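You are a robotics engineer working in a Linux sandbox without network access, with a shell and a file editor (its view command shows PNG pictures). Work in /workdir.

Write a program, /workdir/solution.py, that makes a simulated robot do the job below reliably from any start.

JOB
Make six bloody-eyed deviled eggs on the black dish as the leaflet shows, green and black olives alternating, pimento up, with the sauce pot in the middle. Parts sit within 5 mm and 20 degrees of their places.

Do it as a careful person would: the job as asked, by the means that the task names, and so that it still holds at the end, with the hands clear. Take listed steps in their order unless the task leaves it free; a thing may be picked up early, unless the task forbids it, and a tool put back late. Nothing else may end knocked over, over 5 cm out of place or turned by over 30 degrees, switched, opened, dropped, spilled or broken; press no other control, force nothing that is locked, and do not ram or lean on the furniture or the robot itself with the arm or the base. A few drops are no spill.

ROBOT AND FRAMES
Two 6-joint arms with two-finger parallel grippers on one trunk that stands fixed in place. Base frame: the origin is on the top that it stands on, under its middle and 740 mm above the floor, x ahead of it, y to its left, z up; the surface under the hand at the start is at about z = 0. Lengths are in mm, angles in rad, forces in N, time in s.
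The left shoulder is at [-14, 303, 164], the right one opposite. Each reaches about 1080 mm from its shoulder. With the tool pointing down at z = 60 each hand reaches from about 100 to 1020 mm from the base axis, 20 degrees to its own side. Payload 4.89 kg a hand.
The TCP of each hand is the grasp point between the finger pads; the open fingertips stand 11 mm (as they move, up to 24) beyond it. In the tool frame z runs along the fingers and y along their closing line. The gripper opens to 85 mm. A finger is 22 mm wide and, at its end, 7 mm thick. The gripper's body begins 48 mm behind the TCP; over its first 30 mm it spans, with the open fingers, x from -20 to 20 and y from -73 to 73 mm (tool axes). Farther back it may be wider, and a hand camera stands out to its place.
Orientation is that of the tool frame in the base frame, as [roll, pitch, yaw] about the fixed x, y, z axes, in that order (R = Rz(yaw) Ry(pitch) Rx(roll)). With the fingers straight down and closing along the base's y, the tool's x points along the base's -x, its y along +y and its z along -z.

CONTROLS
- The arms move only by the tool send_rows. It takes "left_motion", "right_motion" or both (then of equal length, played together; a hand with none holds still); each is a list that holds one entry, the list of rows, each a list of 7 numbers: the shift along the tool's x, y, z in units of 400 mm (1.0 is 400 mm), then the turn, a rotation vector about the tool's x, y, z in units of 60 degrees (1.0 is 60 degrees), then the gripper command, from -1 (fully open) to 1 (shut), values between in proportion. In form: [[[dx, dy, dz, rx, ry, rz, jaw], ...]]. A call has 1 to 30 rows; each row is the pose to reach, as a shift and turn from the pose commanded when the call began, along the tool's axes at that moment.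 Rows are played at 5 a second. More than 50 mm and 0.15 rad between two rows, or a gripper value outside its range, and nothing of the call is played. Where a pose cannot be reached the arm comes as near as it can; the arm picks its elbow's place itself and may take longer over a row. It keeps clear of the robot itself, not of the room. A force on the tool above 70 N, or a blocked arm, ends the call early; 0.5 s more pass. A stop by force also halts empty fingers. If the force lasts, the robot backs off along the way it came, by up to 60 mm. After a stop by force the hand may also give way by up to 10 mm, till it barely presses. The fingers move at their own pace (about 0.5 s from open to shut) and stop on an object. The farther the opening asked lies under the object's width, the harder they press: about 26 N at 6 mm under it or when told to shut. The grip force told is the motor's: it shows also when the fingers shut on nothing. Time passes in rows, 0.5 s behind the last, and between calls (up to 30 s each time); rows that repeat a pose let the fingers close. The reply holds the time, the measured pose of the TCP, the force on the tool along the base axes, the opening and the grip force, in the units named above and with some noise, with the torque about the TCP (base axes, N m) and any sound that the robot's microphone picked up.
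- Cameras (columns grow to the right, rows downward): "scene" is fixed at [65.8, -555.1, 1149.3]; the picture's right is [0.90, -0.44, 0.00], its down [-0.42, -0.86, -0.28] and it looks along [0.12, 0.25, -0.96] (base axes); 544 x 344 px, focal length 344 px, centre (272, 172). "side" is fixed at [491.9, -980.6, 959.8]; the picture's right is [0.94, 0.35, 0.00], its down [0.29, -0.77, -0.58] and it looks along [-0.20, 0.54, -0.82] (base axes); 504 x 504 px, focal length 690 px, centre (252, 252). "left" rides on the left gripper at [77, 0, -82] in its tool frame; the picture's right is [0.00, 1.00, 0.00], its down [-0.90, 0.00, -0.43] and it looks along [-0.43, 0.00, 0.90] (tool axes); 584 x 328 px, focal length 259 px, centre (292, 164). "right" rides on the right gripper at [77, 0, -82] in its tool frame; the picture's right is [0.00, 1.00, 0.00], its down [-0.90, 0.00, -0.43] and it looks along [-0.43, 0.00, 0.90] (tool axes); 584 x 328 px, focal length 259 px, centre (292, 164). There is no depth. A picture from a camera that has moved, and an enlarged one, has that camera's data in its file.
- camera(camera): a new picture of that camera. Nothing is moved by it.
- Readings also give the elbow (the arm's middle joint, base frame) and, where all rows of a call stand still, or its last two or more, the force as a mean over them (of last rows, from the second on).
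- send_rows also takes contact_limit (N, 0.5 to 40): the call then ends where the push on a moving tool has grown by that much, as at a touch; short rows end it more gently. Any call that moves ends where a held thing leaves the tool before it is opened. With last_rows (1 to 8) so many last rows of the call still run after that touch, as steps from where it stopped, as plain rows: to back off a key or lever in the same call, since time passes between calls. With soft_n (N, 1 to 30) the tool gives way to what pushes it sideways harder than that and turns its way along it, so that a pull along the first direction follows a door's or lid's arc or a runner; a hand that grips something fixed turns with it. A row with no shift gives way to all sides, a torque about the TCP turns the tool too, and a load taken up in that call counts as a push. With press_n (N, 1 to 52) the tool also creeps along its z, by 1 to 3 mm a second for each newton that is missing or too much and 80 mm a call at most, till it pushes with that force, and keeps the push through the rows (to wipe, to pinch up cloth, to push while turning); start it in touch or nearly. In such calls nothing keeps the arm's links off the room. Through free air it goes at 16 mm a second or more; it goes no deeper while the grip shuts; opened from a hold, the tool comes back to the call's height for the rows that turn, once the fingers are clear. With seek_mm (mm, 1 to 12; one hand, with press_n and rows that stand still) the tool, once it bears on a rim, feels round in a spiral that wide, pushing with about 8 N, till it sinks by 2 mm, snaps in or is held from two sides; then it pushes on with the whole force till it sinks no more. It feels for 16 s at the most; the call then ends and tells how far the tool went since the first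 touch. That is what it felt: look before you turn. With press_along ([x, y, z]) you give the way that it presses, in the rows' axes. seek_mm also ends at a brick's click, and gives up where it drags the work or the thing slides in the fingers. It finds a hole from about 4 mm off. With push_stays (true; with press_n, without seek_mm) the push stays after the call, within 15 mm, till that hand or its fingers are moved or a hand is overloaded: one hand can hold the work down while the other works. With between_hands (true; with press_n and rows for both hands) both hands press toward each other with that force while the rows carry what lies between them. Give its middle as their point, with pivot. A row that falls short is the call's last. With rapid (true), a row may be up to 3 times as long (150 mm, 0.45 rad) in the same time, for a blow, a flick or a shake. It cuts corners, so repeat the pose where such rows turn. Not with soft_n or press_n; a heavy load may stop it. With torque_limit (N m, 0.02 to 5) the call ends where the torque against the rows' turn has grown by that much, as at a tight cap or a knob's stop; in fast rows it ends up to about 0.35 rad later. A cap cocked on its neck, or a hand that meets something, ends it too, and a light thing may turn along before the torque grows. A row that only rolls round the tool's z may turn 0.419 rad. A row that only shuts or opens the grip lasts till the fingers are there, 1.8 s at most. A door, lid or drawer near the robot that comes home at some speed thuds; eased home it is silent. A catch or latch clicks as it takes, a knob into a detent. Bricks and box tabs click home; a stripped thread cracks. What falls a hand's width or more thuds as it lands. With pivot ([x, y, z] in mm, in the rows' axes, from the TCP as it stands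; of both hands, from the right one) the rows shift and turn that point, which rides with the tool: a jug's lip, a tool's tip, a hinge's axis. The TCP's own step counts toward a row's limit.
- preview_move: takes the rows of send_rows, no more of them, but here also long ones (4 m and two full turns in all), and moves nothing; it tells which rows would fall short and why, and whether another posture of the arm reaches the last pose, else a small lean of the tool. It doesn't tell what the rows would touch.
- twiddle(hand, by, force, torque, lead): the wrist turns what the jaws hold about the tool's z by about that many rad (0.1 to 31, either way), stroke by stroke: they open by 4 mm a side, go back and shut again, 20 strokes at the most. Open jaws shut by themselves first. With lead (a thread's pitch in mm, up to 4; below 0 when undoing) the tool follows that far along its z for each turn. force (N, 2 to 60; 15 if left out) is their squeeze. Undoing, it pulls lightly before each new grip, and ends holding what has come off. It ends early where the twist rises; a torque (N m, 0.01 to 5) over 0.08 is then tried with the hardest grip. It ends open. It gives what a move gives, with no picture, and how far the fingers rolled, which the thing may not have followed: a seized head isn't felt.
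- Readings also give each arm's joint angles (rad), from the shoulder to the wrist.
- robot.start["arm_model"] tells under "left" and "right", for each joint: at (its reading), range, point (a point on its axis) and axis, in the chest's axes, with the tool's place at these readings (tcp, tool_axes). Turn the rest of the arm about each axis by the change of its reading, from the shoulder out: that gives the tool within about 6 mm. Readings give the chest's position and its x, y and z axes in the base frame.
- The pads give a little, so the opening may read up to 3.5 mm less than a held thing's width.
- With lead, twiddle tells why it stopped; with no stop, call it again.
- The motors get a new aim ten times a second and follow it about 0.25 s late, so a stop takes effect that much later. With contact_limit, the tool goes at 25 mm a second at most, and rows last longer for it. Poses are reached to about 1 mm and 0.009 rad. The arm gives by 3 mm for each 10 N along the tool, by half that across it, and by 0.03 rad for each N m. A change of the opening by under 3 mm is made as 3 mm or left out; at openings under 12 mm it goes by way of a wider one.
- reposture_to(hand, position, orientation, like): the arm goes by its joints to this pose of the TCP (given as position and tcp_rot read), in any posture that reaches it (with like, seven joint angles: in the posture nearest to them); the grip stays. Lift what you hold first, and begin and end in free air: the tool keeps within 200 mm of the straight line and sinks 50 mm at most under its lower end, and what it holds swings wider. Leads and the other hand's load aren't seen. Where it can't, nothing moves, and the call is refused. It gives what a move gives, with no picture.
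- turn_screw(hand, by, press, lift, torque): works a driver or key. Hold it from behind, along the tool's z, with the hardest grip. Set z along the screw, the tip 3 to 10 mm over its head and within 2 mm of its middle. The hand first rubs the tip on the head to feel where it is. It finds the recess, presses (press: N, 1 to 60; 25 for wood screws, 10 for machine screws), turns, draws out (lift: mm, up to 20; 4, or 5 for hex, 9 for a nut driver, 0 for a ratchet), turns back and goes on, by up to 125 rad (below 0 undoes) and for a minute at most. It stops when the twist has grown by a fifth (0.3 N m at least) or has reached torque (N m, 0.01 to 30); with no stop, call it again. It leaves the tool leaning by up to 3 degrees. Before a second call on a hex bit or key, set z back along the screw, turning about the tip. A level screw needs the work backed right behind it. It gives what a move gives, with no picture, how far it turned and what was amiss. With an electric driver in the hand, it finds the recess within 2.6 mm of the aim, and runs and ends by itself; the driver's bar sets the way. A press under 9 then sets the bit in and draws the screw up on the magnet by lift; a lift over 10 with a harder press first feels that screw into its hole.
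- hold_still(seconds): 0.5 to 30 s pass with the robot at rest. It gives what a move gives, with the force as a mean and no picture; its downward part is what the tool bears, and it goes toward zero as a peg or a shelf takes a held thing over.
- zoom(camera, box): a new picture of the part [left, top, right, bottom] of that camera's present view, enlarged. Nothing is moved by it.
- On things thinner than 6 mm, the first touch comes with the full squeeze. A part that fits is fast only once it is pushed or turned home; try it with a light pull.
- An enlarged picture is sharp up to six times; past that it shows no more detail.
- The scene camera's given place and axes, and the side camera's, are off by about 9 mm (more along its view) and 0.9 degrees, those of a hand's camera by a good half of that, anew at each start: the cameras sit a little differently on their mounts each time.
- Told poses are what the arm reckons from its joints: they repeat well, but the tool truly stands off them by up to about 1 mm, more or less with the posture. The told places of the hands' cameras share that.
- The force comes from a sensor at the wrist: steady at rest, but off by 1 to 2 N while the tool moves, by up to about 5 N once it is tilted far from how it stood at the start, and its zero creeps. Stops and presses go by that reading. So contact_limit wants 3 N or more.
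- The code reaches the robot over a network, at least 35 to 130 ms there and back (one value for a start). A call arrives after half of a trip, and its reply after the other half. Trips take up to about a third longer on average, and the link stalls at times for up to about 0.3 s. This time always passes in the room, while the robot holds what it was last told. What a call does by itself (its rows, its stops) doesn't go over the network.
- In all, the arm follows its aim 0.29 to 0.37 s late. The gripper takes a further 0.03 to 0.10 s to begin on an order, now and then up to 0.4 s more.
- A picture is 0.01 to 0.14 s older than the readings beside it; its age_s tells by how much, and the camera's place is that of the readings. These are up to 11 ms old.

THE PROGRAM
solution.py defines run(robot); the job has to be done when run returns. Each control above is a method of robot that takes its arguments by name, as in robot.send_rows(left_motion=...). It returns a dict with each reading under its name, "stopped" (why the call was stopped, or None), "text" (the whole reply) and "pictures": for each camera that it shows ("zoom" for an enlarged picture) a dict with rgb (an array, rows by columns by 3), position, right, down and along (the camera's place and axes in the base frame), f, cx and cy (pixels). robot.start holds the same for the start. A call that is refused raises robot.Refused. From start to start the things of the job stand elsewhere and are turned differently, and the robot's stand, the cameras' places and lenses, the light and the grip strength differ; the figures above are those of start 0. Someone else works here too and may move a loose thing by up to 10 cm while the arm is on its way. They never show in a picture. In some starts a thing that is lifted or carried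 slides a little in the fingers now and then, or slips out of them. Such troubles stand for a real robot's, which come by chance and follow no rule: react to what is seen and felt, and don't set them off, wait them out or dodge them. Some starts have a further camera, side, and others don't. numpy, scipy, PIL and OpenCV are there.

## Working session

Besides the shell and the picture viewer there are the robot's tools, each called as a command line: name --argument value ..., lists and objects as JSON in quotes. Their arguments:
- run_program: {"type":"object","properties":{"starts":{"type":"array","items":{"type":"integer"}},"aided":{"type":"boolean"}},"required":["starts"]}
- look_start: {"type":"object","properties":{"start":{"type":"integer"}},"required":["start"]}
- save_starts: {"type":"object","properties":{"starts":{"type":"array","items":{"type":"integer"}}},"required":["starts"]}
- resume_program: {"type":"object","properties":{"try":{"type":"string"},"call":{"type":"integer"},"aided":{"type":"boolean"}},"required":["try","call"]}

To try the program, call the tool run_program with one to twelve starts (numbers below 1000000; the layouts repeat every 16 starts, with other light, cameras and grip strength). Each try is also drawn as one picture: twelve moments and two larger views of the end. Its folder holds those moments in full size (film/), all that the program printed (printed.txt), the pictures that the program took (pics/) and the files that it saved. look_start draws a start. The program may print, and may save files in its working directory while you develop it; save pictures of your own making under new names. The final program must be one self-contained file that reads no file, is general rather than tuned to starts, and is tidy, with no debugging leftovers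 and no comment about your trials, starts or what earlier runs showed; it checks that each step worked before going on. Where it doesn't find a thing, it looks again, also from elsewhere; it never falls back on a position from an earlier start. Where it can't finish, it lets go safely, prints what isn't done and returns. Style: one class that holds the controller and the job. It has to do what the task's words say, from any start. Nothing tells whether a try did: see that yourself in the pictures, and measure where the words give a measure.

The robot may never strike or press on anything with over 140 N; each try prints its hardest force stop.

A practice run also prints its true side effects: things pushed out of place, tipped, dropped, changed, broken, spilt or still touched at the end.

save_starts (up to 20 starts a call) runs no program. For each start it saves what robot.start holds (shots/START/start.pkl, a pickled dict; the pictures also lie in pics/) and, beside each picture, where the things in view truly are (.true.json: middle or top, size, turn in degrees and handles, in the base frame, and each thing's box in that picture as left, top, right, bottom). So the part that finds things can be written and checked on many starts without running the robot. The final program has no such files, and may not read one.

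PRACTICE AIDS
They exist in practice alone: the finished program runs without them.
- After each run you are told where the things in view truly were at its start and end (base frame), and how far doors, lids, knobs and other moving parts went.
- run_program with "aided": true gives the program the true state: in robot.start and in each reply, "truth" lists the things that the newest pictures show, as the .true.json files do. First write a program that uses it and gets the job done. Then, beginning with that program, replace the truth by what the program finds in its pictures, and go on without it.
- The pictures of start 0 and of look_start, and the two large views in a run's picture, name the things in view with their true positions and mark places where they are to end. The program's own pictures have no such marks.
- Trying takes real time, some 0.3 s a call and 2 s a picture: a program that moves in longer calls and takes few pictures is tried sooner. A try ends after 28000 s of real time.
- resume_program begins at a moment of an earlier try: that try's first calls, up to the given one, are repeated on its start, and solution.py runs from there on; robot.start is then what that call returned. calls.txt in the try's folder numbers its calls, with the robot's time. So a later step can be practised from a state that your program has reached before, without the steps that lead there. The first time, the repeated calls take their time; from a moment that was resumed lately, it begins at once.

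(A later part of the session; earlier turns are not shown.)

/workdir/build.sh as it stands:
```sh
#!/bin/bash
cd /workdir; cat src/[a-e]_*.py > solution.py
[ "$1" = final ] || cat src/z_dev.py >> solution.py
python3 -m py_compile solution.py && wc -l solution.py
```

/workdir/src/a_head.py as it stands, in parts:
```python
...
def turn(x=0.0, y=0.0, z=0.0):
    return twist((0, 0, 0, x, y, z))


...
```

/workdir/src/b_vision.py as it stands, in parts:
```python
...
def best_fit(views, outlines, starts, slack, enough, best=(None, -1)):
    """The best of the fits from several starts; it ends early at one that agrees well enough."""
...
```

```bash
cd /workdir && cat src/c_things.py src/d_arm.py
```

```text
# ---------------------------------------------------------------------------- the things

# size: length, width and height. rim and hollow: its outlines; what is put into it hides the second.
# rise: how far its top stands over that of what it sits in. The pads bear on it at contact below its
# top, their lowest corner reaches depth below it, and they shut by squeeze more than its width.
Kind = namedtuple("Kind", "name size rim hollow patterns rise contact depth squeeze")

EGG = Kind("egg half", (55, 42, 20),
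           [ring(24.6, 18.25, 0, "red", 1), ring(27, 20.5, 0, "red", -1, (-9, 0.1))],
           [ring(14.05, 14.05, 0, "light"), ring(8.45, 8.45, -8.5, "light", 0, (-9, 0.4), 24)],
           [Pattern("pink", [(25.8, 19.4)], [(19.5, 15), (32, 26)], 0.02, 2)]
           + [Pattern("pink", [band], [(5, 5), (34, 30)], 0.08, 2.5)
              for band in ((25, 15), (21.5, 18.5))],
           rise=13, contact=2, depth=10, squeeze=2.6)
YOLK = Kind("yolk", (29, 29, 22),
            [ring(13, 13, 0, "light", count=24)],
            [ring(10.35, 10.35, 0, "light"), ring(8.1, 8.1, -4.5, "light", 0, (-9, 0.2))],
            [Pattern("amber", [(4, 4), (10.5, 10.5)], [(20, 20)], 0.15, 2)],
            rise=14, contact=4, depth=12, squeeze=2.4)
OLIVE = Kind("olive", (18, 18, 14),
             [ring(4.15, 4.15, 0, "red", -1, count=24), ring(8.83, 8.83, -0.5, "light", 0, (-9, 0.02)),
              ring(8.8, 8.8, -5.5, "light", 0, (0.02, 0.3))], [],
             [Pattern("pink", [(1.5, 1.5)], [(7, 7), (11, 11)], 0.1, 1.2)],
             rise=9, contact=2, depth=7.5, squeeze=1.8)
POT = Kind("sauce pot", (46, 46, 36),
           [ring(23, 23, 0, "light", -1), ring(19.9, 19.9, 0, "light", 1),
            ring(19.6, 19.6, -6.2, "red", -1, (-9, -0.05))], [],
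           [Pattern("crimson", [(6, 6), (14, 14)], [(27, 27)], 0.12, 2.5)],
           rise=29, contact=2, depth=18, squeeze=6)

DISH_RADIUS, DISH_TOP = 110, 15
DISH_PATTERN = Pattern("dark", [(38, 38), (98, 98)], [(122, 122)], 0.1, 4)
DISH_RIM = [ring(108.6, 108.6, 0, "light", 0, (-9, 0), 96), ring(109, 109, -12, "light", 0, (0.1, 9), 96)]
DISH_MIDDLE = [ring(21.4, 21.4, 0, "light")]
WELL = [ring(25.2, 19.3, 0, "light", count=32), ring(16.5, 12.6, -7, "light", 0, (-9, 0.7), 24)]
WELLS = [turn(z=k * np.pi / 3) @ shift(68) for k in range(6)]


def hull(kind, frame):
    """Points on a part's outside."""
    length, width, height = kind.size
    rings = [share * oval(length / 2, width / 2) - z * height * UP
             for share, z in ((0.3, 0), (0.7, 0), (1, 0), (0.95, 0.4), (0.6, 1))]
    return carry(frame, np.vstack(rings))


def nearest(views, point, count):
    """The pictures that show a point largest."""
    showing = [view for view in views if visible(view, [point])[0]]
    return sorted(showing, key=lambda view: np.linalg.norm(view.camera[:3, 3] - point) / view.f)[:count]


def measure(views, kind, guess, enough):
    """The pose of a part near guess and the agreement there; it is level unless clearly askew."""
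    outlines, spin = kind.rim + kind.hollow, 0.5 if kind.size[0] > kind.size[1] else 0.01
    flat, free = (6, 6, 6, 1e-3, 1e-3, spin), (6, 6, 6, 0.3, 0.3, spin)
    starts = [pose(step) @ levelled(guess) for step in np.vstack([np.zeros(3), oval(3, 3, 6)])]
    level = best_fit(views, outlines, starts, flat, enough)
    tips = np.vstack([oval(0.4, 0.4, 8), oval(0.75, 0.75, 8)]) if level[1] <= enough else []
    starts = [guess, level[0]] + [levelled(guess) @ turn(*tip) for tip in tips]
    askew = best_fit(views, outlines, starts, free, enough)
    level = best_fit(views, outlines, [levelled(askew[0])], flat, askew[1], level)
    return level if level[1] > askew[1] - 0.07 else askew


def tint(views, frame):
    """How yellow the flesh round an olive's pimento is."""
    flesh = carry(frame, oval(6.5, 6.5))
    return np.median([np.median(tone(view, "yellow", flesh)) for view in views] or [0])


# ---------------------------------------------------------------------------- the right arm

SHOULDER = np.array([60.0, -420.0, 164.0])
UPPER_ARM, FOREARM, SIDE_STEP, WRIST, HAND = 425, 392, 134, 100, 242
LINK_RADIUS = 55
WIDE_OPEN = 85
ROW_UNITS = np.array([400, 400, 400, np.pi / 3, np.pi / 3, np.pi / 3])
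ROOMY = 25
SELF_MARGINS = np.array([35, 35, 35, 35, 35, 14])

# The robot's own fixed bodies, as rows of balls: the middle and the radius of each.
MAST = np.linspace((-5, 0, 95, 24), (-255, 0, 905, 24), 40)
TRUNK = np.vstack([MAST, np.linspace((0, 0, 0, 50), (0, 0, 30, 50), 3),
                   np.linspace((-70, 0, 80, 38), (55, 0, 85, 38), 8),
                   np.linspace((60, -420, 0, 76), (60, -420, 164, 68), 9)])


def wrap(angle):
    return (angle + np.pi) % (2 * np.pi) - np.pi


def radius(frame):
    return np.linalg.norm(frame[:2, 3] - SHOULDER[:2])


def bearing(point):
    return np.arctan2(point[1] - SHOULDER[1], point[0] - SHOULDER[0])


def fingertip(opening):
    """How far the fingers reach beyond the TCP."""
    return 24 - 57.15 * (1 - np.sqrt(1 - ((opening / 2 - 5.2) / 57.15) ** 2))


def hand_boxes(opening):
    """The half of the hand on the tool's +y side, as low and high corners of boxes.

    The pad comes first, the camera last.
    """
    pad, tip = opening / 2, fingertip(opening)
    return np.array([((-11, pad, tip - 38), (11, pad + 7.5, tip)),
                     ((-14, pad + 2, tip - 42), (14, pad + 16, tip - 17)),
                     ((-21, pad - 5, tip - 64), (21, pad + 32, tip - 36)),
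                     ((-24, 0, -100), (24, 77, -48)),
                     ((-44, 0, -160), (44, 48, -72)),
                     ((44, 0, -128), (112, 28, -66))])


def corners(boxes):
    """The corners of such boxes and of their mirror images."""
    half = np.where(np.indices((2, 2, 2)).reshape(3, 8).T, boxes[:, 1:], boxes[:, :1])
    return np.vstack([half, half * (1, -1, 1)])


def distances(tool, boxes, points):
    """How far each point is from each such box or its mirror image."""
    local = carry(inverse(tool), points)[:, None]
    local[..., 1] = np.abs(local[..., 1])
    return np.linalg.norm(np.maximum(np.maximum(boxes[:, 0] - local, local - boxes[:, 1]), 0), axis=2)


def posture(tool):
    """How the arm stands, elbow up, with the TCP at a pose; None where it cannot.

    Gives the turn of its base, the roll of its hand, how much nearer to itself the robot would let
    it come, and points along its outer links.
    """
    wrist = tool[:3, 3] - HAND * tool[:3, 2]
    reach = np.linalg.norm((wrist - SHOULDER)[:2])
    if reach < SIDE_STEP + 40:
        return None
    swing = bearing(wrist) - np.arcsin(SIDE_STEP / reach)
    out, side = turn(z=swing)[:3, :2].T
    axis = unit(np.cross(tool[:3, 2], side))
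    knuckle = wrist - WRIST * axis
    ahead, high = (knuckle - SHOULDER) @ out, knuckle[2] - SHOULDER[2]
    cosine = (ahead ** 2 + high ** 2 - UPPER_ARM ** 2 - FOREARM ** 2) / (2 * UPPER_ARM * FOREARM)
    roll = np.arctan2(tool[:3, 0] @ np.cross(axis, tool[:3, 2]), -tool[:3, 0] @ axis)
    if not -0.925 < cosine < 0.95 or max(abs(roll), abs(swing)) > 2.95 or abs(tool[:3, 2] @ side) > 0.9:
        return None
    bend = np.arccos(cosine)
    lift = np.arctan2(ahead, high) - np.arctan2(FOREARM * np.sin(bend), UPPER_ARM + FOREARM * cosine)
    elbow = SHOULDER + UPPER_ARM * (np.sin(lift) * out + np.cos(lift) * UP)
    upper_arm = np.vstack([SHOULDER + SIDE_STEP / 2 * side, elbow,
                           np.linspace(SHOULDER, elbow, 18) + SIDE_STEP * side])
    body = np.vstack([TRUNK, np.c_[upper_arm, np.full(len(upper_arm), LINK_RADIUS)]])
    from_hand = distances(tool, hand_boxes(WIDE_OPEN), body[:, :3]) - body[:, 3:] - SELF_MARGINS
    links = [(wrist + 70 * tool[:3, 2], wrist - 10 * tool[:3, 2]), (wrist, knuckle),
             (knuckle, knuckle - 145 * side), (knuckle - SIDE_STEP * side, elbow)]
    spine = np.vstack([np.linspace(first, last, 8) for first, last in links])
    from_mast = np.linalg.norm(np.vstack([upper_arm, spine])[:, None] - MAST[:, :3], axis=2) - MAST[:, 3]
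    spare = min(from_hand.min(), from_mast.min() - LINK_RADIUS - SELF_MARGINS[0])
    return SimpleNamespace(swing=swing, roll=roll, spare=spare, spine=spine) if spare > 0 else None


def clearance(tool, boxes, obstacles, wall, working=False):
    """The least distance, up to ROOMY, from hand and arm to the obstacles, the table and the wall.

    A working hand may come close to whatever lies under its fingertips.
    """
    arm = posture(tool)
    if arm is None:
        return -ROOMY
    hand = carry(tool, corners(boxes)).reshape(-1, 3)
    low, high = hand.min(axis=0), hand.max(axis=0)
    room = min(ROOMY, wall - high[0], (ROOMY if working else 1) * low[2])
    near = obstacles.data[obstacles.query_ball_point((low + high) / 2, np.linalg.norm(high - low) / 2 + ROOMY)]
    floor = low - (ROOMY, ROOMY, 0.5 if working else ROOMY)
    near = near[np.all((near > floor) & (near < high + ROOMY), axis=1)]
    room = distances(tool, boxes, near).min(initial=room)
    apart = obstacles.query(arm.spine, distance_upper_bound=LINK_RADIUS + ROOMY)[0].min()
    return min(room, min(apart, wall - arm.spine[:, 0].max(), arm.spine[:, 2].min()) - LINK_RADIUS)


def sweep(start, goal, step):
    """Poses up to step apart that lead from start to goal, swinging round the shoulder."""
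    def polar(tool):
        yaw = np.arctan2(-tool[0, 1], tool[1, 1])
        arm = posture(tool)
        about = arm.swing - arm.roll if arm else bearing(tool[:3, 3]) - 0.6
        lean = untwist(inverse(downward(yaw, 0)) @ tool)[3:]
        return np.r_[bearing(tool[:3, 3]), radius(tool), tool[2, 3], about + wrap(yaw - about), lean]

    first, last = polar(start), polar(goal)
    change = last - first
    length = np.linalg.norm((change[0] * max(first[1], last[1]), change[1], change[2]))
    angle = abs(change[3]) + np.linalg.norm(change[4:])
    count = int(max(length / step, angle / min(0.14, step / 100))) + 1
    return [shift(*SHOULDER[:2]) @ shift(r * np.cos(a), r * np.sin(a), z) @ downward(yaw, 0) @ turn(*lean)
            for a, r, z, yaw, *lean in np.linspace(first, last, count + 1)[1:]]


def detours(start, goal):
    """The corners of ways from start to goal: straight, then ever higher, also by the middle ring."""
    def at(tool, z, reach=None):
        level = unit(tool[:2, 3] - SHOULDER[:2]) * (reach or radius(tool))
        return pose((*(SHOULDER[:2] + level), z), tool[:3, :3])

    yield [start, goal]
    for z in max(start[2, 3], goal[2, 3]) + np.array([0, 30, 80, 160, 280]):
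        yield [start, at(start, z), at(goal, z), goal]
        yield [start, at(start, z), at(start, z, 330), at(goal, z, 330), at(goal, z), goal]


def grips(kind):
    """The ways to hold a part, handiest first: the tool in the part's frame, the width and a cost."""
    length, width, _ = kind.size
    result = []
    for angle, lean, less in itertools.product(
            np.arange(0, 360, 15), (0, 9, -9, 18, -18, 26, -26, 33, -33, 40, -40), (0, 3)):
        angle, lean = np.radians(angle), np.radians(lean)
        across = np.hypot(length * np.sin(angle), width * np.cos(angle))
        aside = 5 * np.clip(lean / 0.35, -1, 1)
        margin = (kind.depth - less - kind.contact - (11 - abs(aside)) * np.sin(abs(lean))) / np.cos(lean)
        cost = 2 * abs(lean) + 0.5 * less
        if length > width:
            cost += 0.3 * np.sin(angle) ** 2 + 2.5 * np.sqrt(abs(np.sin(2 * angle)))
        if margin > 2:
            tool = shift(z=-kind.contact) @ downward(angle, lean) @ shift(aside, 0, margin - fingertip(across))
            result.append(SimpleNamespace(tool=tool, width=across, cost=cost,
                                          family=(lean, less, angle if length > width else 0)))
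    return sorted(result, key=lambda grip: grip.cost)
```

```bash
cd /workdir && sed -n 1,345p src/e_job.py
```

```text
# ---------------------------------------------------------------------------- the job

HOVER = 45
MOST_SETBACKS = 20
TABLE_MIDDLE, TABLE_RADIUS = np.array([330.0, -250.0]), 650

# From where the table is surveyed: the TCP, the yaw and the lean.
STATIONS = ([((500, y, 470), 0, 0) for y in (-620, -290, 40)]
            + [((490, y, 340), 0, 0.25) for y in (140, -130, -400, -670)]
            + [(SHOULDER + (360 * np.cos(a), 360 * np.sin(a), 156), a, 0.5)
               for a in np.radians((-75, -35, 5, 45, 83))]
            + [((250, 150, 330), 0.7, 0.25)])

# From where the camera is calibrated: distance, yaw from the bearing, lean and the aim's side.
CALIBRATION = [(260, 0, 0.7, 0), (240, -1.2, 0.5, 0.4), (330, -2.2, -0.1, -0.4), (240, 0, 0.3, 0.6),
               (240, 0, 0.3, -0.6), (200, 0, 0.5, 0), (250, 1.2, 0.5, -0.4), (330, 2.2, -0.1, 0.4)]


def leaflet():
    """The places on the dish, in the order in which they are filled: one list for each step."""
    def places(kind, colour, supports):
        return [SimpleNamespace(kind=kind, colour=colour, below=below, part=None,
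                                frame=below.frame @ shift(z=kind.rise)) for below in supports]

    hollows = [SimpleNamespace(frame=frame, part=None) for frame in WELLS + [pose()]]
    eggs = places(EGG, "", hollows[:6])
    yolks = places(YOLK, "", eggs)
    return [eggs, yolks, places(OLIVE, "green", yolks[::2]), places(OLIVE, "black", yolks[1::2]),
            places(POT, "", hollows[6:])]


class DeviledEggMaker:
    """Surveys the table, then puts the parts on the dish one by one.

    A step that does not go as planned raises RuntimeError; the job then looks again and goes on.
    """

    def __init__(self, robot):
        self.robot = robot
        self.reading = robot.start
        self.opening = WIDE_OPEN
        first = make_view(robot.start["pictures"]["right"], self.tool(), [])
        self.camera = inverse(first.tool) @ first.told
        self.focal, self.frame_size = first.f, np.array(first.size)
        self.mount = pose()
        self.cloud = np.zeros((0, 3))
        self.wall = 650
        self.surveys = 0
        self.dish = None
        self.steps = leaflet()
        self.places = [place for step in self.steps for place in step]
        self.loose = []
        self.held = None
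        self.last_seen = None
        self.failed_poses = []

    # ------------------------------------------------------------------------ what is known

    def tool(self, hand="right"):
        return pose(self.reading[hand + "_position"],
                    Rotation.from_euler("xyz", self.reading[hand + "_tcp_rot"]).as_matrix())

    def parts(self):
        return self.loose + [place.part for place in self.places if place.part]

    def missing(self, kind):
        """How many parts of a kind are not accounted for."""
        known = self.parts() + [self.held] * bool(self.held)
        return sum(place.kind is kind for place in self.places) - sum(part.kind is kind for part in known)

    def strike(self, part):
        """Takes a part off the list of loose ones."""
        self.loose = [other for other in self.loose if other is not part]

    def obstacles(self, *left_out):
        points = [TRUNK[:, :3], self.cloud]
        points += [hull(part.kind, part.pose) for part in self.parts()
                   if not any(part is other for other in left_out)]
        if self.dish is not None:
            points += [carry(self.dish, oval(r, r, r)) for r in range(DISH_RADIUS, 0, -12)]
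        return cKDTree(np.vstack(points))

    def boxes(self):
        """The hand as it is now, with what it holds."""
        if not self.held:
            return hand_boxes(self.opening)
        points = hull(self.held.kind, self.held.hold)
        return np.vstack([hand_boxes(self.opening), [(points.min(axis=0), points.max(axis=0))]])

    def distrust(self, tool):
        """How much a pose is like those at which something has gone wrong."""
        return sum(ramp(gap(tool, other), 50, 0) * ramp(angle_between(tool, other), 0.7, 0)
                   for other in self.failed_poses)

    def is_free(self, tool, obstacles):
        return self.distrust(tool) < 0.2 and clearance(tool, self.boxes(), obstacles, self.wall) > 15

    def sits(self, place, frame):
        """Whether a part at a pose is well within what its place allows."""
        error = inverse(self.dish @ place.frame) @ frame
        askew = abs(np.sin(heading(error))) if place.kind is EGG else 0
        return np.linalg.norm(error[:3, 3]) < 3.5 and np.hypot(slant(error), askew) < 0.22

    # ------------------------------------------------------------------------ moving

    def fail_at(self, tool, reason):
        self.failed_poses.append(tool)
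        raise RuntimeError(reason)

    def play(self, path, hand="right", **options):
        """Plays poses as rows, till they end or are stopped."""
        jaw = 1 - 2 * float(self.opening) / WIDE_OPEN
        for first in range(0, len(path), 20):
            back = inverse(self.tool(hand))
            rows = [(untwist(back @ row) / ROW_UNITS).tolist() + [jaw] for row in path[first:first + 20]]
            self.reading = self.robot.send_rows(**{hand + "_motion": [rows]}, **options)
            if self.held and self.reading["right_grasp_force"] < 0.7:
                self.lose_hold()
            if self.reading["stopped"]:
                return

    def follow(self, path):
        goal = path[-1]
        self.play(path + [goal])
        if np.linalg.norm((goal - self.tool())[:3, 3]) > 4 or angle_between(goal, self.tool()) > 0.04:
            self.fail_at(goal, f"the hand did not arrive ({self.reading['stopped']})")

    def move(self, goal, step=25):
        self.follow(sweep(self.tool(), goal, step))

    def rise(self, height):
        self.play(sweep(self.tool(), shift(z=height) @ self.tool(), 25))

    def lower(self, goal, step):
        """Goes to goal, but stops at a touch; gives how far short it stopped."""
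        self.play(sweep(self.tool(), goal, step), contact_limit=3.5)
        return np.linalg.norm((goal - self.tool())[:3, 3])

    def set_opening(self, opening):
        self.opening = min(opening, WIDE_OPEN)
        self.play([self.tool()] * 3)

    def travel(self, goal):
        """Goes to goal by the first way that keeps well clear of everything."""
        start, boxes, obstacles = self.tool(), self.boxes(), self.obstacles()
        ends = [(end[:3, 3], clearance(end, boxes, obstacles, self.wall)) for end in (start, goal)]

        def lack(row):
            wanted = min(18, *(room - 2 + 0.1 * np.linalg.norm(row[:3, 3] - end) for end, room in ends))
            return wanted - clearance(row, boxes, obstacles, self.wall)

        best = (np.inf, None)
        for way in detours(start, goal):
            path = []
            for here, there in zip(way, way[1:]):
                if not np.allclose(here, there):
                    path += sweep(here, there, 30 if self.held else 40) + [there]
            best = min(best, (max(map(lack, path or [goal])), path[:-1] or [goal]), key=lambda entry: entry[0])
            if best[0] <= 0:
                break
        if best[0] > 10:
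            self.fail_at(goal, "there is no clear way")
        self.follow(best[1])

    def make_room(self):
        """Lifts both hands and takes the left one out of the way."""
        left = self.tool("left")
        stops = [left[:3, 3], (left[0, 3] - 30, left[1, 3], max(left[2, 3], 380)), (400, 520, 420)]
        path = []
        for here, there in zip(stops, stops[1:]):
            count = int(np.linalg.norm(np.subtract(there, here)) / 40) + 2
            path += [pose(point, left[:3, :3]) for point in np.linspace(here, there, count)]
        self.play(path, "left")
        if gap(self.tool("left"), path[-1]) > 50:
            raise RuntimeError("the left hand is in the way")
        self.rise(max(380 - self.tool()[2, 3], 0))

    # ------------------------------------------------------------------------ looking

    def picture(self, point=None, span=None, past_load=True):
        """The right camera's view, or as much of it as shows span mm round a point."""
        tool = self.tool()
        hidden = list(corners(hand_boxes(self.reading["right_opening"])[:3]))
        if self.held and past_load:
            hidden.append(hull(self.held.kind, self.held.hold))
        if point is None:
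            picture = self.robot.camera(camera="right")["pictures"]["right"]
        else:
            x, y, depth = carry(inverse(tool @ self.camera @ self.mount), point)
            size = self.frame_size * np.clip(span * self.focal / depth / self.frame_size[1], 0.25, 1)
            corner = (self.frame_size - size) / 2 + np.array([x, y]) * self.focal / depth
            corner = np.clip(corner, 0, self.frame_size - size)
            box = np.round(np.r_[corner, corner + size]).astype(int).tolist()
            picture = self.robot.zoom(camera="right", box=box)["pictures"]["zoom"]
        return mount_view(make_view(picture, tool, hidden), self.mount)

    def aimed(self, point, distance, yaw, lean, side=0.0):
        """The tool pose from which the camera sees a point clear of the fingers."""
        camera = downward(bearing(point) + yaw, lean) @ self.camera
        ray = camera[:3, :3] @ unit(np.array([side, -0.15, 1]))
        return pose(point - distance * ray, camera[:3, :3]) @ inverse(self.camera)

    def stereo_pair(self, tool, baseline, obstacles):
        """Two pictures from either side of a pose; None if there is no room for that."""
        left, right = tool @ shift(y=-baseline / 2), tool @ shift(y=baseline / 2)
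        if not (self.is_free(left, obstacles) and self.is_free(right, obstacles)):
            return None
        backwards = gap(self.tool(), right) < gap(self.tool(), left)
        self.travel(right if backwards else left)
        first = self.picture()
        self.move(left if backwards else right)
        return (self.picture(), first) if backwards else (first, self.picture())

    def look_round(self, point, distance):
        """Stereo pairs of a point from two different sides, with nothing in the way."""
        obstacles, pairs, options = self.obstacles(), [], []
        for further, *aim in itertools.product(
                (1, 1.3, 1.7), (0, -0.6, 0.6, -1.3, 1.3, -2.1), (0, 0.2, 0.45, 0.7), (0, -0.3, 0.3)):
            tool = self.aimed(point, further * distance, *aim)
            eye = (tool @ self.camera)[:3, 3]
            room = obstacles.query(np.linspace(point, eye, 12)[4:], distance_upper_bound=30)[0].min()
            options.append((3 * further * distance + 20 * max(30 - room, 0), tool, unit(eye - point)))
        while options and len(pairs) < 2:
            now, pair = self.tool(), None
            options.sort(key=lambda option: option[0] + 0.2 * gap(now, option[1])
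                         + 100 * angle_between(now, option[1]))
            while options and not pair:
                _, tool, side = options.pop(0)
                pair = self.stereo_pair(tool, 0.17 * distance, obstacles)
            if pair:
                pairs.append(pair)
                options = [option for option in options if option[2] @ side < 0.92]
        if not pairs:
            raise RuntimeError("there is no room to look")
        return pairs

    def survey(self):
        """Takes a stereo pair at each station, keeping clear of what the earlier ones showed.

        Each further survey is made from a little elsewhere.
        """
        offset = min(self.surveys, 1) * carry(turn(z=2.4 * self.surveys), (45, 0, 15))
        self.surveys += 1
        self.set_opening(WIDE_OPEN)
        pairs = []
        for position, yaw, lean in STATIONS:
            obstacles = self.obstacles()
            for rise in (0, 80, 160):
                tool = pose(position + offset + rise * UP) @ downward(yaw, lean)
                pair = self.stereo_pair(tool, 50, obstacles)
                if pair:
                    pairs.append(pair)
                    self.cloud = np.vstack([self.cloud, columns([standing_points(pair)])])
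                    break
        return pairs

    def map_obstacles(self, pairs, middle, reach):
        """Adds what the pairs show near middle, apart from dish and parts, to the obstacles."""
        new = columns([standing_points(pair) for pair in pairs])
        self.cloud = np.vstack([self.cloud, new[np.linalg.norm(new[:, :2] - middle, axis=1) < reach]])
        self.clear_cloud(self.dish, DISH_RADIUS + 6, np.inf)
        for part in self.parts():
            self.note(part)

    def clear_cloud(self, frame, reach, top):
        beside = np.linalg.norm(self.cloud[:, :2] - frame[:2, 3], axis=1) > reach
        self.cloud = self.cloud[beside | (self.cloud[:, 2] > top)]

    def note(self, part):
        """Takes a part out of the unknown obstacles; the room reaches at least to behind it."""
        self.clear_cloud(part.pose, part.kind.size[0] / 2 + 9, part.pose[2, 3] + 40)
        self.wall = max(self.wall, part.pose[0, 3] + 85)

    def calibrate(self, views):
        """Finds how the camera sits on its mount, from how yolks and olives look from all sides."""
        things = [(kind, frame) for kind in (YOLK, OLIVE) for _, frame
                  in self.candidates(views, kind, kind.patterns[0], TABLE_MIDDLE, TABLE_RADIUS, 0)[:6]]
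        if len(things) < 4:
            raise RuntimeError("the tray is not to be seen")
        middle = np.median([frame[:3, 3] for _, frame in things], axis=0)
        obstacles, close = self.obstacles(), []
        for aim in CALIBRATION:
            tool = self.aimed(middle, *aim)
            if self.is_free(tool, obstacles):
                self.travel(tool)
                close.append(self.picture(middle, 200))
        for _ in range(2):
            sightings = []
            for (number, (kind, frame)), view in itertools.product(enumerate(things), close + views[::2]):
                spots = spot(view, kind.patterns[0], kind.size[2] + 4, frame[:2, 3], 18)
                if spots:
                    start = max(spots, key=lambda entry: entry[0])[1]
                    found, agreed = fit([view], kind.rim + kind.hollow, start, (5, 5, 3, 1e-3, 1e-3, 1e-3))
                    if agreed > 0.5:
                        sightings.append((view, number, project(view, found[:3, 3])))
            if len(sightings) < 25:
                raise RuntimeError("too little is seen to calibrate the camera")
            self.mount, miss = solve_mount(sightings, [frame[:3, 3] for _, frame in things])
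            for view in close + views:
                mount_view(view, self.mount)
        if miss > 0.6:
            raise RuntimeError("the camera's calibration is unsure")
        return close

    def candidates(self, views, kind, pattern, middle, reach, least=0.38):
        """What shows a pattern and has a kind's outlines, and is not known yet; likeliest first."""
        height = kind.size[2]
        known = [part.pose for part in self.parts() if part.kind is kind]
        found = []
        for _, frame in sight(views, pattern, height + 3, middle, reach):
            levels = [contrast(view, pattern, frame) for view in views]
            level = np.median([value for value in levels if value is not None] or [0])
            if level > 0.8 * pattern.least and all(gap(frame, other) > 0.7 * kind.size[1] for other in known):
                found.append((level, frame))
        ranked = []
        for level, frame in sorted(found, key=lambda entry: -entry[0])[:14]:
            on_dish = self.dish is not None and gap(frame, self.dish) < DISH_RADIUS
            frame[2, 3] = np.clip(frame[2, 3], height, height + (42 if on_dish else 9))
            enough = 0 if pattern is kind.patterns[0] else 0.55
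            frame, agreed = measure(nearest(views, frame[:3, 3], 5), kind, frame, enough)
            if agreed >= least:
                ranked.append((agreed + 0.7 * level, frame))
        return sorted(ranked, key=lambda entry: -entry[0])

    def discover(self, views, middle, reach):
        """Adds the parts that the pictures show and that are not accounted for."""
        for kind in (EGG, YOLK, OLIVE, POT):
            for pattern in kind.patterns:
                wanted = self.missing(kind)
                if wanted > 0:
                    for _, frame in self.candidates(views, kind, pattern, middle, reach)[:wanted]:
                        part = SimpleNamespace(kind=kind, pose=frame, colour="",
                                               tint=tint(nearest(views, frame[:3, 3], 8), frame))
                        self.loose.append(part)
                        self.note(part)
        self.sort_olives()

    def sort_olives(self):
        """Tells the loose olives' colours: by their rank if all are accounted for, else each by itself."""
        olives = sorted((part for part in self.loose if part.kind is OLIVE), key=lambda part: -part.tint)
        new = [part for part in olives if not part.colour]
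        greens = 3 - sum(part.colour == "green" for part in self.parts() + [self.held] * bool(self.held))
        for rank, part in enumerate(new):
```

```bash
cd /workdir && sed -n 346,700p src/e_job.py; cat src/z_dev.py; cat lib.py
```

```text
            is_green = part.tint > 0.52 if self.missing(OLIVE) else rank < greens
            part.colour = "green" if is_green else "black"

    def dish_outlines(self):
        """What is to be seen of the dish and the egg halves in it."""
        outlines = DISH_RIM + ([] if self.steps[-1][0].part else DISH_MIDDLE)
        for place in self.steps[0]:
            outlines = outlines + (moved(EGG.rim, place.part.seat) if place.part
                                   else moved(WELL, place.below.frame))
        return outlines

    def set_dish(self, frame):
        self.dish = frame
        for place in self.places:
            if place.part:
                place.part.pose = frame @ place.part.seat

    def find_dish(self, views, middle, reach):
        """Finds the dish in pictures, then measures it from close by."""
        outlines, slack = self.dish_outlines(), (8, 8, 1, 1e-3, 1e-3, 0.1)
        former = 0 if self.dish is None else heading(self.dish)
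        for _, frame in sight(views, DISH_PATTERN, DISH_TOP, middle, reach)[:3]:
            frame = shift(*frame[:2, 3], DISH_TOP)
            frame, _ = fit(nearest(views, frame[:3, 3], 5), DISH_RIM, frame, slack, (16, 12, 8, 5, 3, 2))
            close = singly(self.look_round(frame[:3, 3], 270))
            frame, _ = fit(close, DISH_RIM, frame, slack, (8, 5, 3, 2))
            yaw = max(np.radians(np.arange(-180, 180, 2)), key=lambda yaw: agreement(
                trace_all(close, outlines[2:], frame @ turn(z=former + yaw), 2)) - 0.03 * abs(yaw))
            frame, agreed = fit(close, outlines, frame @ turn(z=former + yaw), slack)
            if agreed > 0.5:
                return self.set_dish(frame)
        raise RuntimeError("the dish is not to be seen")

    def track_dish(self, views):
        """Measures the dish anew; if it is not where it was, looks for it and gives False."""
        frame, agreed = fit(views, self.dish_outlines(), self.dish, (3, 3, 0.1, 1e-3, 1e-3, 0.05))
        if agreed > 0.4:
            self.set_dish(frame)
        else:
            self.find_dish(singly(self.look_round(self.dish[:3, 3], 380)), self.dish[:2, 3], 200)
        return agreed > 0.4

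    def take_stock(self):
        """Finds the dish, the loose parts and the obstacles all over the table."""
        pairs = self.survey()
        views = singly(pairs)
        if self.dish is None:
            views = views + self.calibrate(views)
        self.find_dish(views, TABLE_MIDDLE, TABLE_RADIUS)
        self.loose = []
        self.discover(views, TABLE_MIDDLE, TABLE_RADIUS)
        self.cloud = self.cloud[:0]
        self.map_obstacles(pairs, TABLE_MIDDLE, TABLE_RADIUS + 150)

    def search(self, frame):
        """Looks for missing parts round where one was last."""
        point = np.r_[frame[:2, 3], 20]
        self.discover(singly(self.look_round(point, 300)), point[:2], 220)

    def examine(self, part):
        """Measures a loose part from close by, and what stands round it; gives the pictures."""
        pairs = self.look_round(part.pose[:3, 3], 170)
        frame, agreed = measure(singly(pairs), part.kind, part.pose, 0.85)
        if agreed < 0.58:
            self.lose_sight(part)
        part.pose = frame
        self.map_obstacles(pairs, frame[:2, 3], 100)
        return singly(pairs)

    def verify(self, place):
        """Looks closely at the top part of a place; it is loose again unless it sits right."""
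        part, place.part = place.part, None
        self.loose.append(part)
        self.examine(part)
        self.book(place, part)

    def book(self, place, part):
        if not self.sits(place, part.pose):
            raise RuntimeError(f"the {part.kind.name} does not sit right")
        self.strike(part)
        part.seat, place.part = inverse(self.dish) @ part.pose, part

    def lose_sight(self, part):
        self.strike(part)
        self.last_seen = part.pose
        raise RuntimeError(f"the {part.kind.name} is not where it was")

    def lose_hold(self):
        part, self.held = self.held, None
        self.last_seen = self.tool()
        raise RuntimeError(f"the {part.kind.name} slipped out")

    # ------------------------------------------------------------------------ planning

    def burden(self, tool, opening, obstacles):
        """How awkward it is to work at a pose; infinite where it is not possible."""
        arm = posture(tool)
        if arm is None or posture(shift(z=HOVER + 5) @ tool) is None:
            return np.inf
        room = clearance(tool, hand_boxes(opening), obstacles, self.wall, working=True)
        if room < 2.5:
            return np.inf
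        return (0.12 * abs(arm.roll + 0.4) + 2 * ramp(room, 12, 2) ** 2 + 0.5 * ramp(arm.spare, 6, 0)
                + 3 * self.distrust(tool))

    def best_setting(self, kind, seat, held_by, width, obstacles):
        """How best to turn a part on its seat, with the tool at held_by: the burden and the angle."""
        angles = (0, np.pi) if kind is EGG else np.radians(np.arange(0, 360, 15))
        return min((self.burden(seat @ turn(z=angle) @ held_by, width + 8, obstacles), angle)
                   for angle in angles)

    def best_grip(self, part, place):
        """The grip that suits both taking a part and setting it in a place: its cost and itself."""
        obstacles, seat = self.obstacles(part, place.below.part), self.dish @ place.frame
        settings, best = {}, (np.inf, None)
        for grip in grips(part.kind):
            if grip.cost >= best[0]:
                break
            if grip.family not in settings:
                settings[grip.family], _ = self.best_setting(part.kind, seat, grip.tool, grip.width, obstacles)
            cost = grip.cost + settings[grip.family]
            if cost < best[0]:
                cost += self.burden(part.pose @ grip.tool, grip.width + 11, obstacles)
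                best = min(best, (cost, grip), key=lambda entry: entry[0])
        return best

    def plan_grip(self, part, place):
        """The best grip; failing that, one that feels its way through the doubtful points near the part."""
        for reach, top in ((0, 0), (60, 30), (45, 100)):
            self.clear_cloud(part.pose, reach, top)
            _, grip = self.best_grip(part, place)
            if grip:
                return grip
        raise RuntimeError(f"the {part.kind.name} cannot be gripped")

    def choose(self, place):
        """The loose part for a place: one that lies on the dish, else a handy one near the arm."""
        fitting = [part for part in self.loose if part.kind is place.kind and part.colour == place.colour]
        fitting.sort(key=lambda part: radius(part.pose))
        stray = [part for part in fitting if gap(part.pose, self.dish) < DISH_RADIUS]
        if stray or place.kind is not EGG:
            return (stray + fitting + [None])[0]
        return min(fitting, key=lambda part: self.best_grip(part, place)[0], default=None)

    def next_place(self):
        """The empty place of the earliest step that is nearest to the arm."""
        for step in self.steps:
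            empty = [place for place in step if not place.part]
            if empty:
                return min(empty, key=lambda place: radius(self.dish @ place.frame))
        return None

    def before(self, tool):
        """A pose over a working pose, from which the camera sees past the held part."""
        obstacles, behind = self.obstacles(), unit(tool[:3, 0] * (1, 1, 0))
        for back, rise in ((32, HOVER), (32, 70), (15, 70), (15, 110), (0, 110)):
            over = pose(rise * UP - back * behind) @ tool
            if self.is_free(over, obstacles):
                return over
        return shift(z=HOVER) @ tool

    # ------------------------------------------------------------------------ handling

    def pick(self, part, grip, views):
        kind, outlines = part.kind, part.kind.rim + part.kind.hollow
        self.opening = grip.width + 11
        tool = part.pose @ grip.tool
        away = unit(UP - tool[:3, 1] * tool[2, 1])
        self.travel(pose(HOVER * away) @ tool)
        view = self.picture(part.pose[:3, 3], kind.size[0] + 30)
        frame, _ = fit(views + [view], outlines, part.pose, (2, 2, 2, 1e-3, 1e-3, 0.1), (2, 1.2, 1))
        if agreement(trace_all([view], outlines, frame, 1.5)) < 0.4:
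            self.lose_sight(part)
        part.pose, tool = frame, frame @ grip.tool
        self.move(pose((kind.depth + 7) * away) @ tool)
        if self.lower(tool, 3.5) > 3:
            self.fail_at(tool, f"the fingers met something at the {kind.name}")
        self.squeeze(kind, grip.width)
        self.strike(part)
        part.hold, part.width = inverse(self.tool()) @ part.pose, grip.width
        part.hold[1, 3] = 0
        self.held = part
        self.move(shift(z=HOVER) @ self.tool(), 15)

    def squeeze(self, kind, width):
        """Shuts the fingers no harder than it takes to hold soft food."""
        opening = width - kind.squeeze
        for _ in range(5):
            self.set_opening(opening)
            force = self.reading["right_grasp_force"]
            if force > 3.2:
                return
            opening -= min((4.8 - force) / 4, 0.9)
            self.set_opening(width + 4)
        raise RuntimeError(f"the fingers found no {kind.name}")

    def check_hold(self):
        """Measures how the part lies between the fingers, along which it may have slid or tipped."""
        part, tool = self.held, self.tool()
        view = self.picture(carry(tool, part.hold[:3, 3]), part.kind.size[0] + 30, past_load=False)
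        slides = sorted(itertools.product((0, -4, 4), (0, 4, 8), (0, -0.3, 0.3)), key=np.count_nonzero)
        starts = [tool @ pose(part.hold[:3, 3] + (x, 0, z)) @ turn(y=tip) @ pose(rotation=part.hold[:3, :3])
                  for x, z, tip in slides]
        frame, agreed = best_fit([view], part.kind.rim + part.kind.hollow, starts, (2, 2, 2, 0.1, 0.1, 0.1), 0.8)
        if agreed > 0.5:
            part.hold = inverse(tool) @ frame

    def check_seat(self, place):
        """The pose that the held part is to have in its place; None if the hand had to go and look."""
        view, support = self.picture(), place.below.part
        if not self.track_dish([view]):
            return None
        seat = self.dish @ place.frame
        if support:
            outlines = support.kind.rim + support.kind.hollow
            frame, agreed = fit([view], outlines, support.pose, (2, 2, 0.3, 0.02, 0.02, 0.05))
            if agreed > 0.5:
                support.pose = frame
            elif not support.doubted:
                support.doubted = True
                self.verify(place.below)
                return None
            seat[:2, 3] = support.pose[:2, 3]
        return seat

    def set_down(self, place):
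        part = self.held
        for _ in range(4):
            seat, obstacles = self.dish @ place.frame, self.obstacles(place.below.part)
            burden, angle = self.best_setting(part.kind, seat, inverse(part.hold), part.width, obstacles)
            if burden == np.inf:
                break
            self.travel(self.before(seat @ turn(z=angle) @ inverse(part.hold)))
            self.check_hold()
            seat = self.check_seat(place)
            if seat is not None:
                tool = seat @ turn(z=angle) @ inverse(part.hold)
                self.move(shift(z=30) @ tool)
                if self.sink(tool) < 3:
                    return self.release()
                self.rise(HOVER)
        raise RuntimeError(f"the {part.kind.name} cannot be brought to its place")

    def sink(self, tool):
        self.move(shift(z=13) @ tool)
        return self.lower(shift(z=0.3) @ tool, 1.6)

    def release(self):
        part, self.held = self.held, None
        part.pose, part.doubted = self.tool() @ part.hold, False
        self.loose.append(part)
        self.set_opening(part.width + 8)
        self.rise(70)

    def confirm(self, place, part):
        """Books a part as done if it sits in its place; if not, it stays loose."""
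        kind = part.kind
        view = self.picture(part.pose[:3, 3], kind.size[0] + 40)
        frame, agreed = fit([view], kind.rim + kind.hollow, part.pose, (3, 3, 1, 0.1, 0.1, 0.1))
        if agreed > 0.72 and self.sits(place, frame):
            part.pose = frame
        else:
            self.examine(part)
        self.book(place, part)

    def fill(self, place):
        part = self.choose(place)
        if part is None:
            self.take_stock()
            raise RuntimeError(f"a {place.kind.name} was missing")
        views = self.examine(part)
        self.pick(part, self.plan_grip(part, place), views)
        self.set_down(place)
        self.confirm(place, part)

    def inspect(self):
        """Looks the finished dish over: olives that sit right bear out what is under them."""
        views = singly(self.look_round(self.dish[:3, 3] + 20 * UP, 220))
        self.track_dish(views)
        for place in self.places:
            if place.kind is OLIVE or place.kind is POT:
                frame, agreed = measure(views, place.kind, place.part.pose, 0.6)
                if agreed < 0.55 or not self.sits(place, frame):
                    self.verify(place)

    def recover(self):
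        """Puts back what the hand holds, lifts it, and looks for what has gone astray."""
        if self.held:
            tool = self.held.pose @ inverse(self.held.hold)
            self.travel(shift(z=HOVER) @ tool)
            self.sink(tool)
            self.release()
        elif self.tool()[2, 3] < 75:
            self.set_opening(self.opening + 8)
            self.rise(60)
        if self.last_seen is not None:
            frame, self.last_seen = self.last_seen, None
            self.search(frame)

    def withdraw(self):
        """Sets down what the hand still holds right where it is, and lifts the hand clear."""
        if self.held:
            drop = (self.tool() @ self.held.hold)[2, 3] - self.held.kind.size[2]
            self.lower(shift(z=-drop) @ self.tool(), 4)
            self.release()
        self.rise(max(250 - self.tool()[2, 3], 0))

    def make(self):
        for setbacks in range(MOST_SETBACKS):
            try:
                if setbacks:
                    self.recover()
                if self.dish is None:
                    self.make_room()
                    self.take_stock()
                while self.next_place():
                    self.fill(self.next_place())
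                self.inspect()
                break
            except (RuntimeError, self.robot.Refused) as trouble:
                print("Setback:", trouble)
        with contextlib.suppress(RuntimeError, self.robot.Refused):
            self.withdraw()
        for place in self.places:
            if not place.part:
                print("Not done: a place lacks its", f"{place.colour} {place.kind.name}".strip())


def run(robot):
    DeviledEggMaker(robot).make()


# ---- development logging (not part of the final program)
import sys as _sys, time as _time, pickle as _pickle, traceback as _tb
np.set_printoptions(precision=2, suppress=True, linewidth=220)
_LOG = open("log.txt", "w"); _PICS = []; _PF = open("pics.pkl", "wb"); _ME = []
def _log(*a): print("[%5.1f]" % (_ME[0].reading["time"] if _ME else 0), *a, file=_LOG, flush=True)
def _p(T): return "(%.1f %.1f %.1f | yaw %.0f tilt %.1f)" % (*T[:3, 3], np.degrees(heading(T)), np.degrees(slant(T)))
def _t(T): return "(%.1f %.1f %.1f | yaw %.0f tilt %.0f)" % (*T[:3, 3], np.degrees(np.arctan2(-T[0, 1], T[1, 1])), 180 - np.degrees(slant(T)))
def _truth(kind, T):
    L = [t for t in (_ME[0].truth or []) if kind.name.split()[-1] in t["name"]]
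    if not L: return ""
    c = carry(T, [0, 0, -kind.size[2] / 2]); t = min(L, key=lambda t: np.linalg.norm(c - t["centre"]))
    d = c - t["centre"]
    return "  TRUE err %s yaw %s tilt %s %s" % (np.round(d, 1), t["yaw"], t["tilt"], t["name"][:5]) if np.linalg.norm(d) < 25 else "  TRUE ?"
def _wrap(name, after=None, before=None):
    inner = getattr(DeviledEggMaker, name, None)
    if inner is None: return
    def outer(self, *a, **k):
        if before: before(self, *a, **k)
        r = inner(self, *a, **k)
        if after: after(self, r, *a, **k)
        return r
    setattr(DeviledEggMaker, name, outer)
_fit, _FITS = fit, []
def fit(*a, **k):
    r = _fit(*a, **k); _FITS.append(r); del _FITS[:-30]; return r
_measure = measure
def measure(*a, **k):
    r = _measure(*a, **k); _FITS.append(r); return r
_solve = solve_mount
def solve_mount(s, p):
    r = _solve(s, p); _log("mount", len(s), untwist(r[0]) * [1, 1, 1, 57.3, 57.3, 57.3], "miss %.2f" % r[1]); return r
_make_view = make_view
def make_view(picture, tool, hidden):
    if _ME:
        _PICS.append(0); _pickle.dump(dict(picture, tool=tool, hidden=hidden, time=_ME[0].reading["time"], mount=_ME[0].mount, by=[f.name for f in _tb.extract_stack() if f.name not in ("outer", "picture", "make_view", "stereo_pair", "look_round")][-2:]), _PF); _PF.flush()
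    return _make_view(picture, tool, hidden)
def print(*a, _print=print, **k):
    if "file" not in k:
        if not str(a[0]).startswith("Not done"): _log("!!", *a, "pic", len(_PICS), [f.name for f in _tb.extract_tb(_sys.exc_info()[2]) if f.name != "outer"], _t(_ME[0].tool()) if _sys.exc_info()[2] else "")
    if "file" in k: _print(*a, **k)
def _after_play(s, r, path, *a, **k):
    s.truth = s.reading.get("truth") or s.truth
    if s.reading["stopped"] and not k: _log("  stopped:", s.reading["stopped"], _t(s.tool()))
    for line in s.reading["text"].splitlines():
        if any(w in line for w in ("sound", "heard", "thud", "click", "slid")): _log("  text:", line)
_wrap("play", _after_play)
def _parts(s, *a, **k):
    for p in s.loose: _log("   loose", p.kind.name, p.colour, _p(p.pose), "%.2f" % getattr(p, "tint", 0), _truth(p.kind, p.pose))
_wrap("take_stock", lambda s, r, *a, **k: (_parts(s), _log("cloud", len(s.cloud), "wall", s.wall, "cpu %.0f" % _time.process_time())))
_wrap("search", lambda s, r, *a, **k: _log("searched", _t(a[0]), "missing", [s.missing(k) for k in (EGG, YOLK, OLIVE, POT)], "last", [(p.kind.name, p.colour, _p(p.pose)) for p in s.loose[-1:]], "pic", len(_PICS)))
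_wrap("find_dish", lambda s, r, *a, **k: _log("dish", _p(s.dish), "%.2f" % _FITS[-1][1], [(t["centre"], t["yaw"]) for t in s.truth or [] if "dish" in t["name"]]))
_wrap("examine", lambda s, r, p: _log("examine", p.kind.name, p.colour, _p(_FITS[-1][0]), "%.2f" % _FITS[-1][1], _truth(p.kind, p.pose), "pic", len(_PICS)))
_wrap("lose_sight", None, lambda s, p: _log("  lose_sight", _p(_FITS[-1][0]), "%.2f" % _FITS[-1][1], _truth(p.kind, p.pose), "pic", len(_PICS)))
_wrap("lose_hold", None, lambda s: _log("  lose_hold", _t(s.tool()), s.reading["stopped"], s.reading["right_opening"], s.reading["right_grasp_force"]))
_wrap("pick", None, lambda s, p, g: _log("  grip", _t(p.pose @ g.tool), "w %.1f cost %.2f" % (g.width, g.cost), np.degrees(g.family[0]).round(), g.family[1]))
_wrap("lower", lambda s, r, *a, **k: _log("  lower short %.1f" % r, "STOP" if s.reading["stopped"] else "", _t(s.tool()), s.reading["right_opening"], s.reading["right_grasp_force"]) if s.reading["stopped"] or s.held else None)
_wrap("set_opening", lambda s, r, o: _log("    jaw %.1f" % o, s.reading["right_opening"], s.reading["right_grasp_force"]) if 0.7 < s.reading["right_grasp_force"] <= 3.2 else None)
_wrap("squeeze", lambda s, r, *a, **k: _log("  squeeze %.1f" % s.opening, s.reading["right_opening"], s.reading["right_grasp_force"], "last fit %.2f" % _FITS[-1][1]))
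def _before_hold(s): s._h = s.held.hold.copy()
_wrap("check_hold", lambda s, r: _log("  hold %.2f" % _FITS[-1][1], untwist(pose(rotation=s._h[:3, :3]) @ inverse(s._h) @ inverse(s.tool()) @ _FITS[-1][0] @ pose(rotation=s._h[:3, :3].T)) * [1, 1, 1, 57.3, 57.3, 57.3], _truth(s.held.kind, s.tool() @ s.held.hold), "pic", len(_PICS)), _before_hold)
_wrap("check_seat", lambda s, r, pl: _log("  seat", r is not None and _p(r), ["%.2f" % f[1] for f in _FITS[-2:]], "dish", _p(s.dish)))
_wrap("confirm", lambda s, r, pl, p: _log("  DONE %.2f" % _FITS[-1][1], _p(inverse(pl.frame) @ p.seat), _truth(p.kind, p.pose), "pic", len(_PICS)))
_bf = best_fit
def best_fit(*a, **k):
    r = _bf(*a, **k); _FITS.append(r); return r
_wrap("inspect", lambda s, r: _log("INSPECTED", ["%.2f" % a for a in _MEAS[-7:]], "pic", len(_PICS)))
_MEAS = []
_m2 = measure
def measure(*a, **k):
    r = _m2(*a, **k); _MEAS.append(r[1]); return r
def run(robot):
    job = DeviledEggMaker(robot); job.truth = robot.start.get("truth"); _ME.append(job)
    try: job.make()
    except Exception: _tb.print_exc(file=_LOG); _LOG.flush(); raise
    finally:
        _sys.stdout.write("placed %d setbacks %d\n" % (sum(bool(p.part) for p in job.places), open("log.txt").read().count("!!")))
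        import resource; _log("END cpu %.0f" % _time.process_time(), "rss", resource.getrusage(0).ru_maxrss // 1024)
        _pickle.dump(dict(cloud=job.cloud, dish=job.dish), open("data.pkl", "wb"))
import glob,pickle,time,sys
for f in sorted(glob.glob('/workdir/src/[a-e]_*.py')): exec(compile(open(f).read(),f,'exec'))
from dev import mosaic
np.set_printoptions(precision=2,suppress=True,linewidth=200)
def data(run):
    import os
    f=f'/workdir/runs/{run}/data.pkl'; D=pickle.load(open(f,'rb')) if os.path.exists(f) else {}
    if 'pics' not in D:
        D['pics']=[]; f=open(f'/workdir/runs/{run}/pics.pkl','rb')
        try:
            while 1: D['pics'].append(pickle.load(f))
        except Exception: pass
    return D
def tile(v,T,lines=(),mm=30,size=260,gain=1):
    u=project(v,T[:3,3]); r=mm*v.f/np.linalg.norm(v.camera[:3,3]-T[:3,3]); k=size/(2*r)
    M=np.array([[k,0,size/2-k*u[0]],[0,k,size/2-k*u[1]]])
    im=cv2.warpAffine(np.clip(v.rgb*float(gain),0,255).astype(np.uint8),M,(size,size),flags=cv2.INTER_CUBIC)
    for l in lines:
        for q in project(v,carry(T,l.points)): cv2.circle(im,tuple(np.round(M@np.r_[q,1]).astype(int)),1,(0,255,255),-1)
    return im
def view(D,i):
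    p=D['pics'][i]; v=mount_view(make_view(p,p['tool'],p['hidden']),D['pics'][-1]['mount']); v.rgb=p['rgb']; return v
def P(T): return "(%.1f %.1f %.1f | yaw %.1f tilt %.1f)" % (*T[:3, 3], np.degrees(heading(T)), np.degrees(slant(T)))
def heightmap(cloud):
    H=np.full((200,280),0.); i=((cloud[:,0]+150)/5).round().astype(int); j=((cloud[:,1]+950)/5).round().astype(int); ok=(i>=0)&(i<200)&(j>=0)&(j<280)
    np.maximum.at(H,(i[ok],j[ok]),cloud[ok,2])
    im=cv2.applyColorMap((np.sqrt(np.clip(H,0,400)/400)*255).astype(np.uint8),cv2.COLORMAP_TURBO)[...,::-1].copy(); im[H<=0]=0
    im[10::20,::2]=60; im[::2,10::20]=60
    return cv2.resize(im,None,fx=2,fy=2,interpolation=0)[::-1,::-1]
def draw(v,lines,T,gain=1):
    im=np.clip(v.rgb*float(gain),0,255).astype(np.uint8)
    for l in lines:
        for u in project(v,carry(T,l.points)): cv2.circle(im,tuple(np.round(u*16).astype(int)),12,(0,255,255),-1,cv2.LINE_AA,4)
    return im
```

```bash
cd /workdir && python3 - <<'E'
p='src/c_things.py'; s=open(p).read()
s=s.replace("""    askew = best_fit(views, outlines, starts, free, enough)
""","""    askew = best_fit(views, outlines, starts, free, enough)
    askew = best_fit(views, outlines, [askew[0] @ turn(*tip / 2) for tip in tips[:8:2]], free, enough, askew)
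""")
open(p,'w').write(s)
E
./build.sh; free -m; df -h /workdir | tail -1; du -sh runs
```

```text
1419 solution.py
               total        used        free      shared  buff/cache   available
Mem:            3984         334        3283          13         594        3649
Swap:              0           0           0
/dev/vda        252G  3.1G   79G   4% /
1.7G	runs
```

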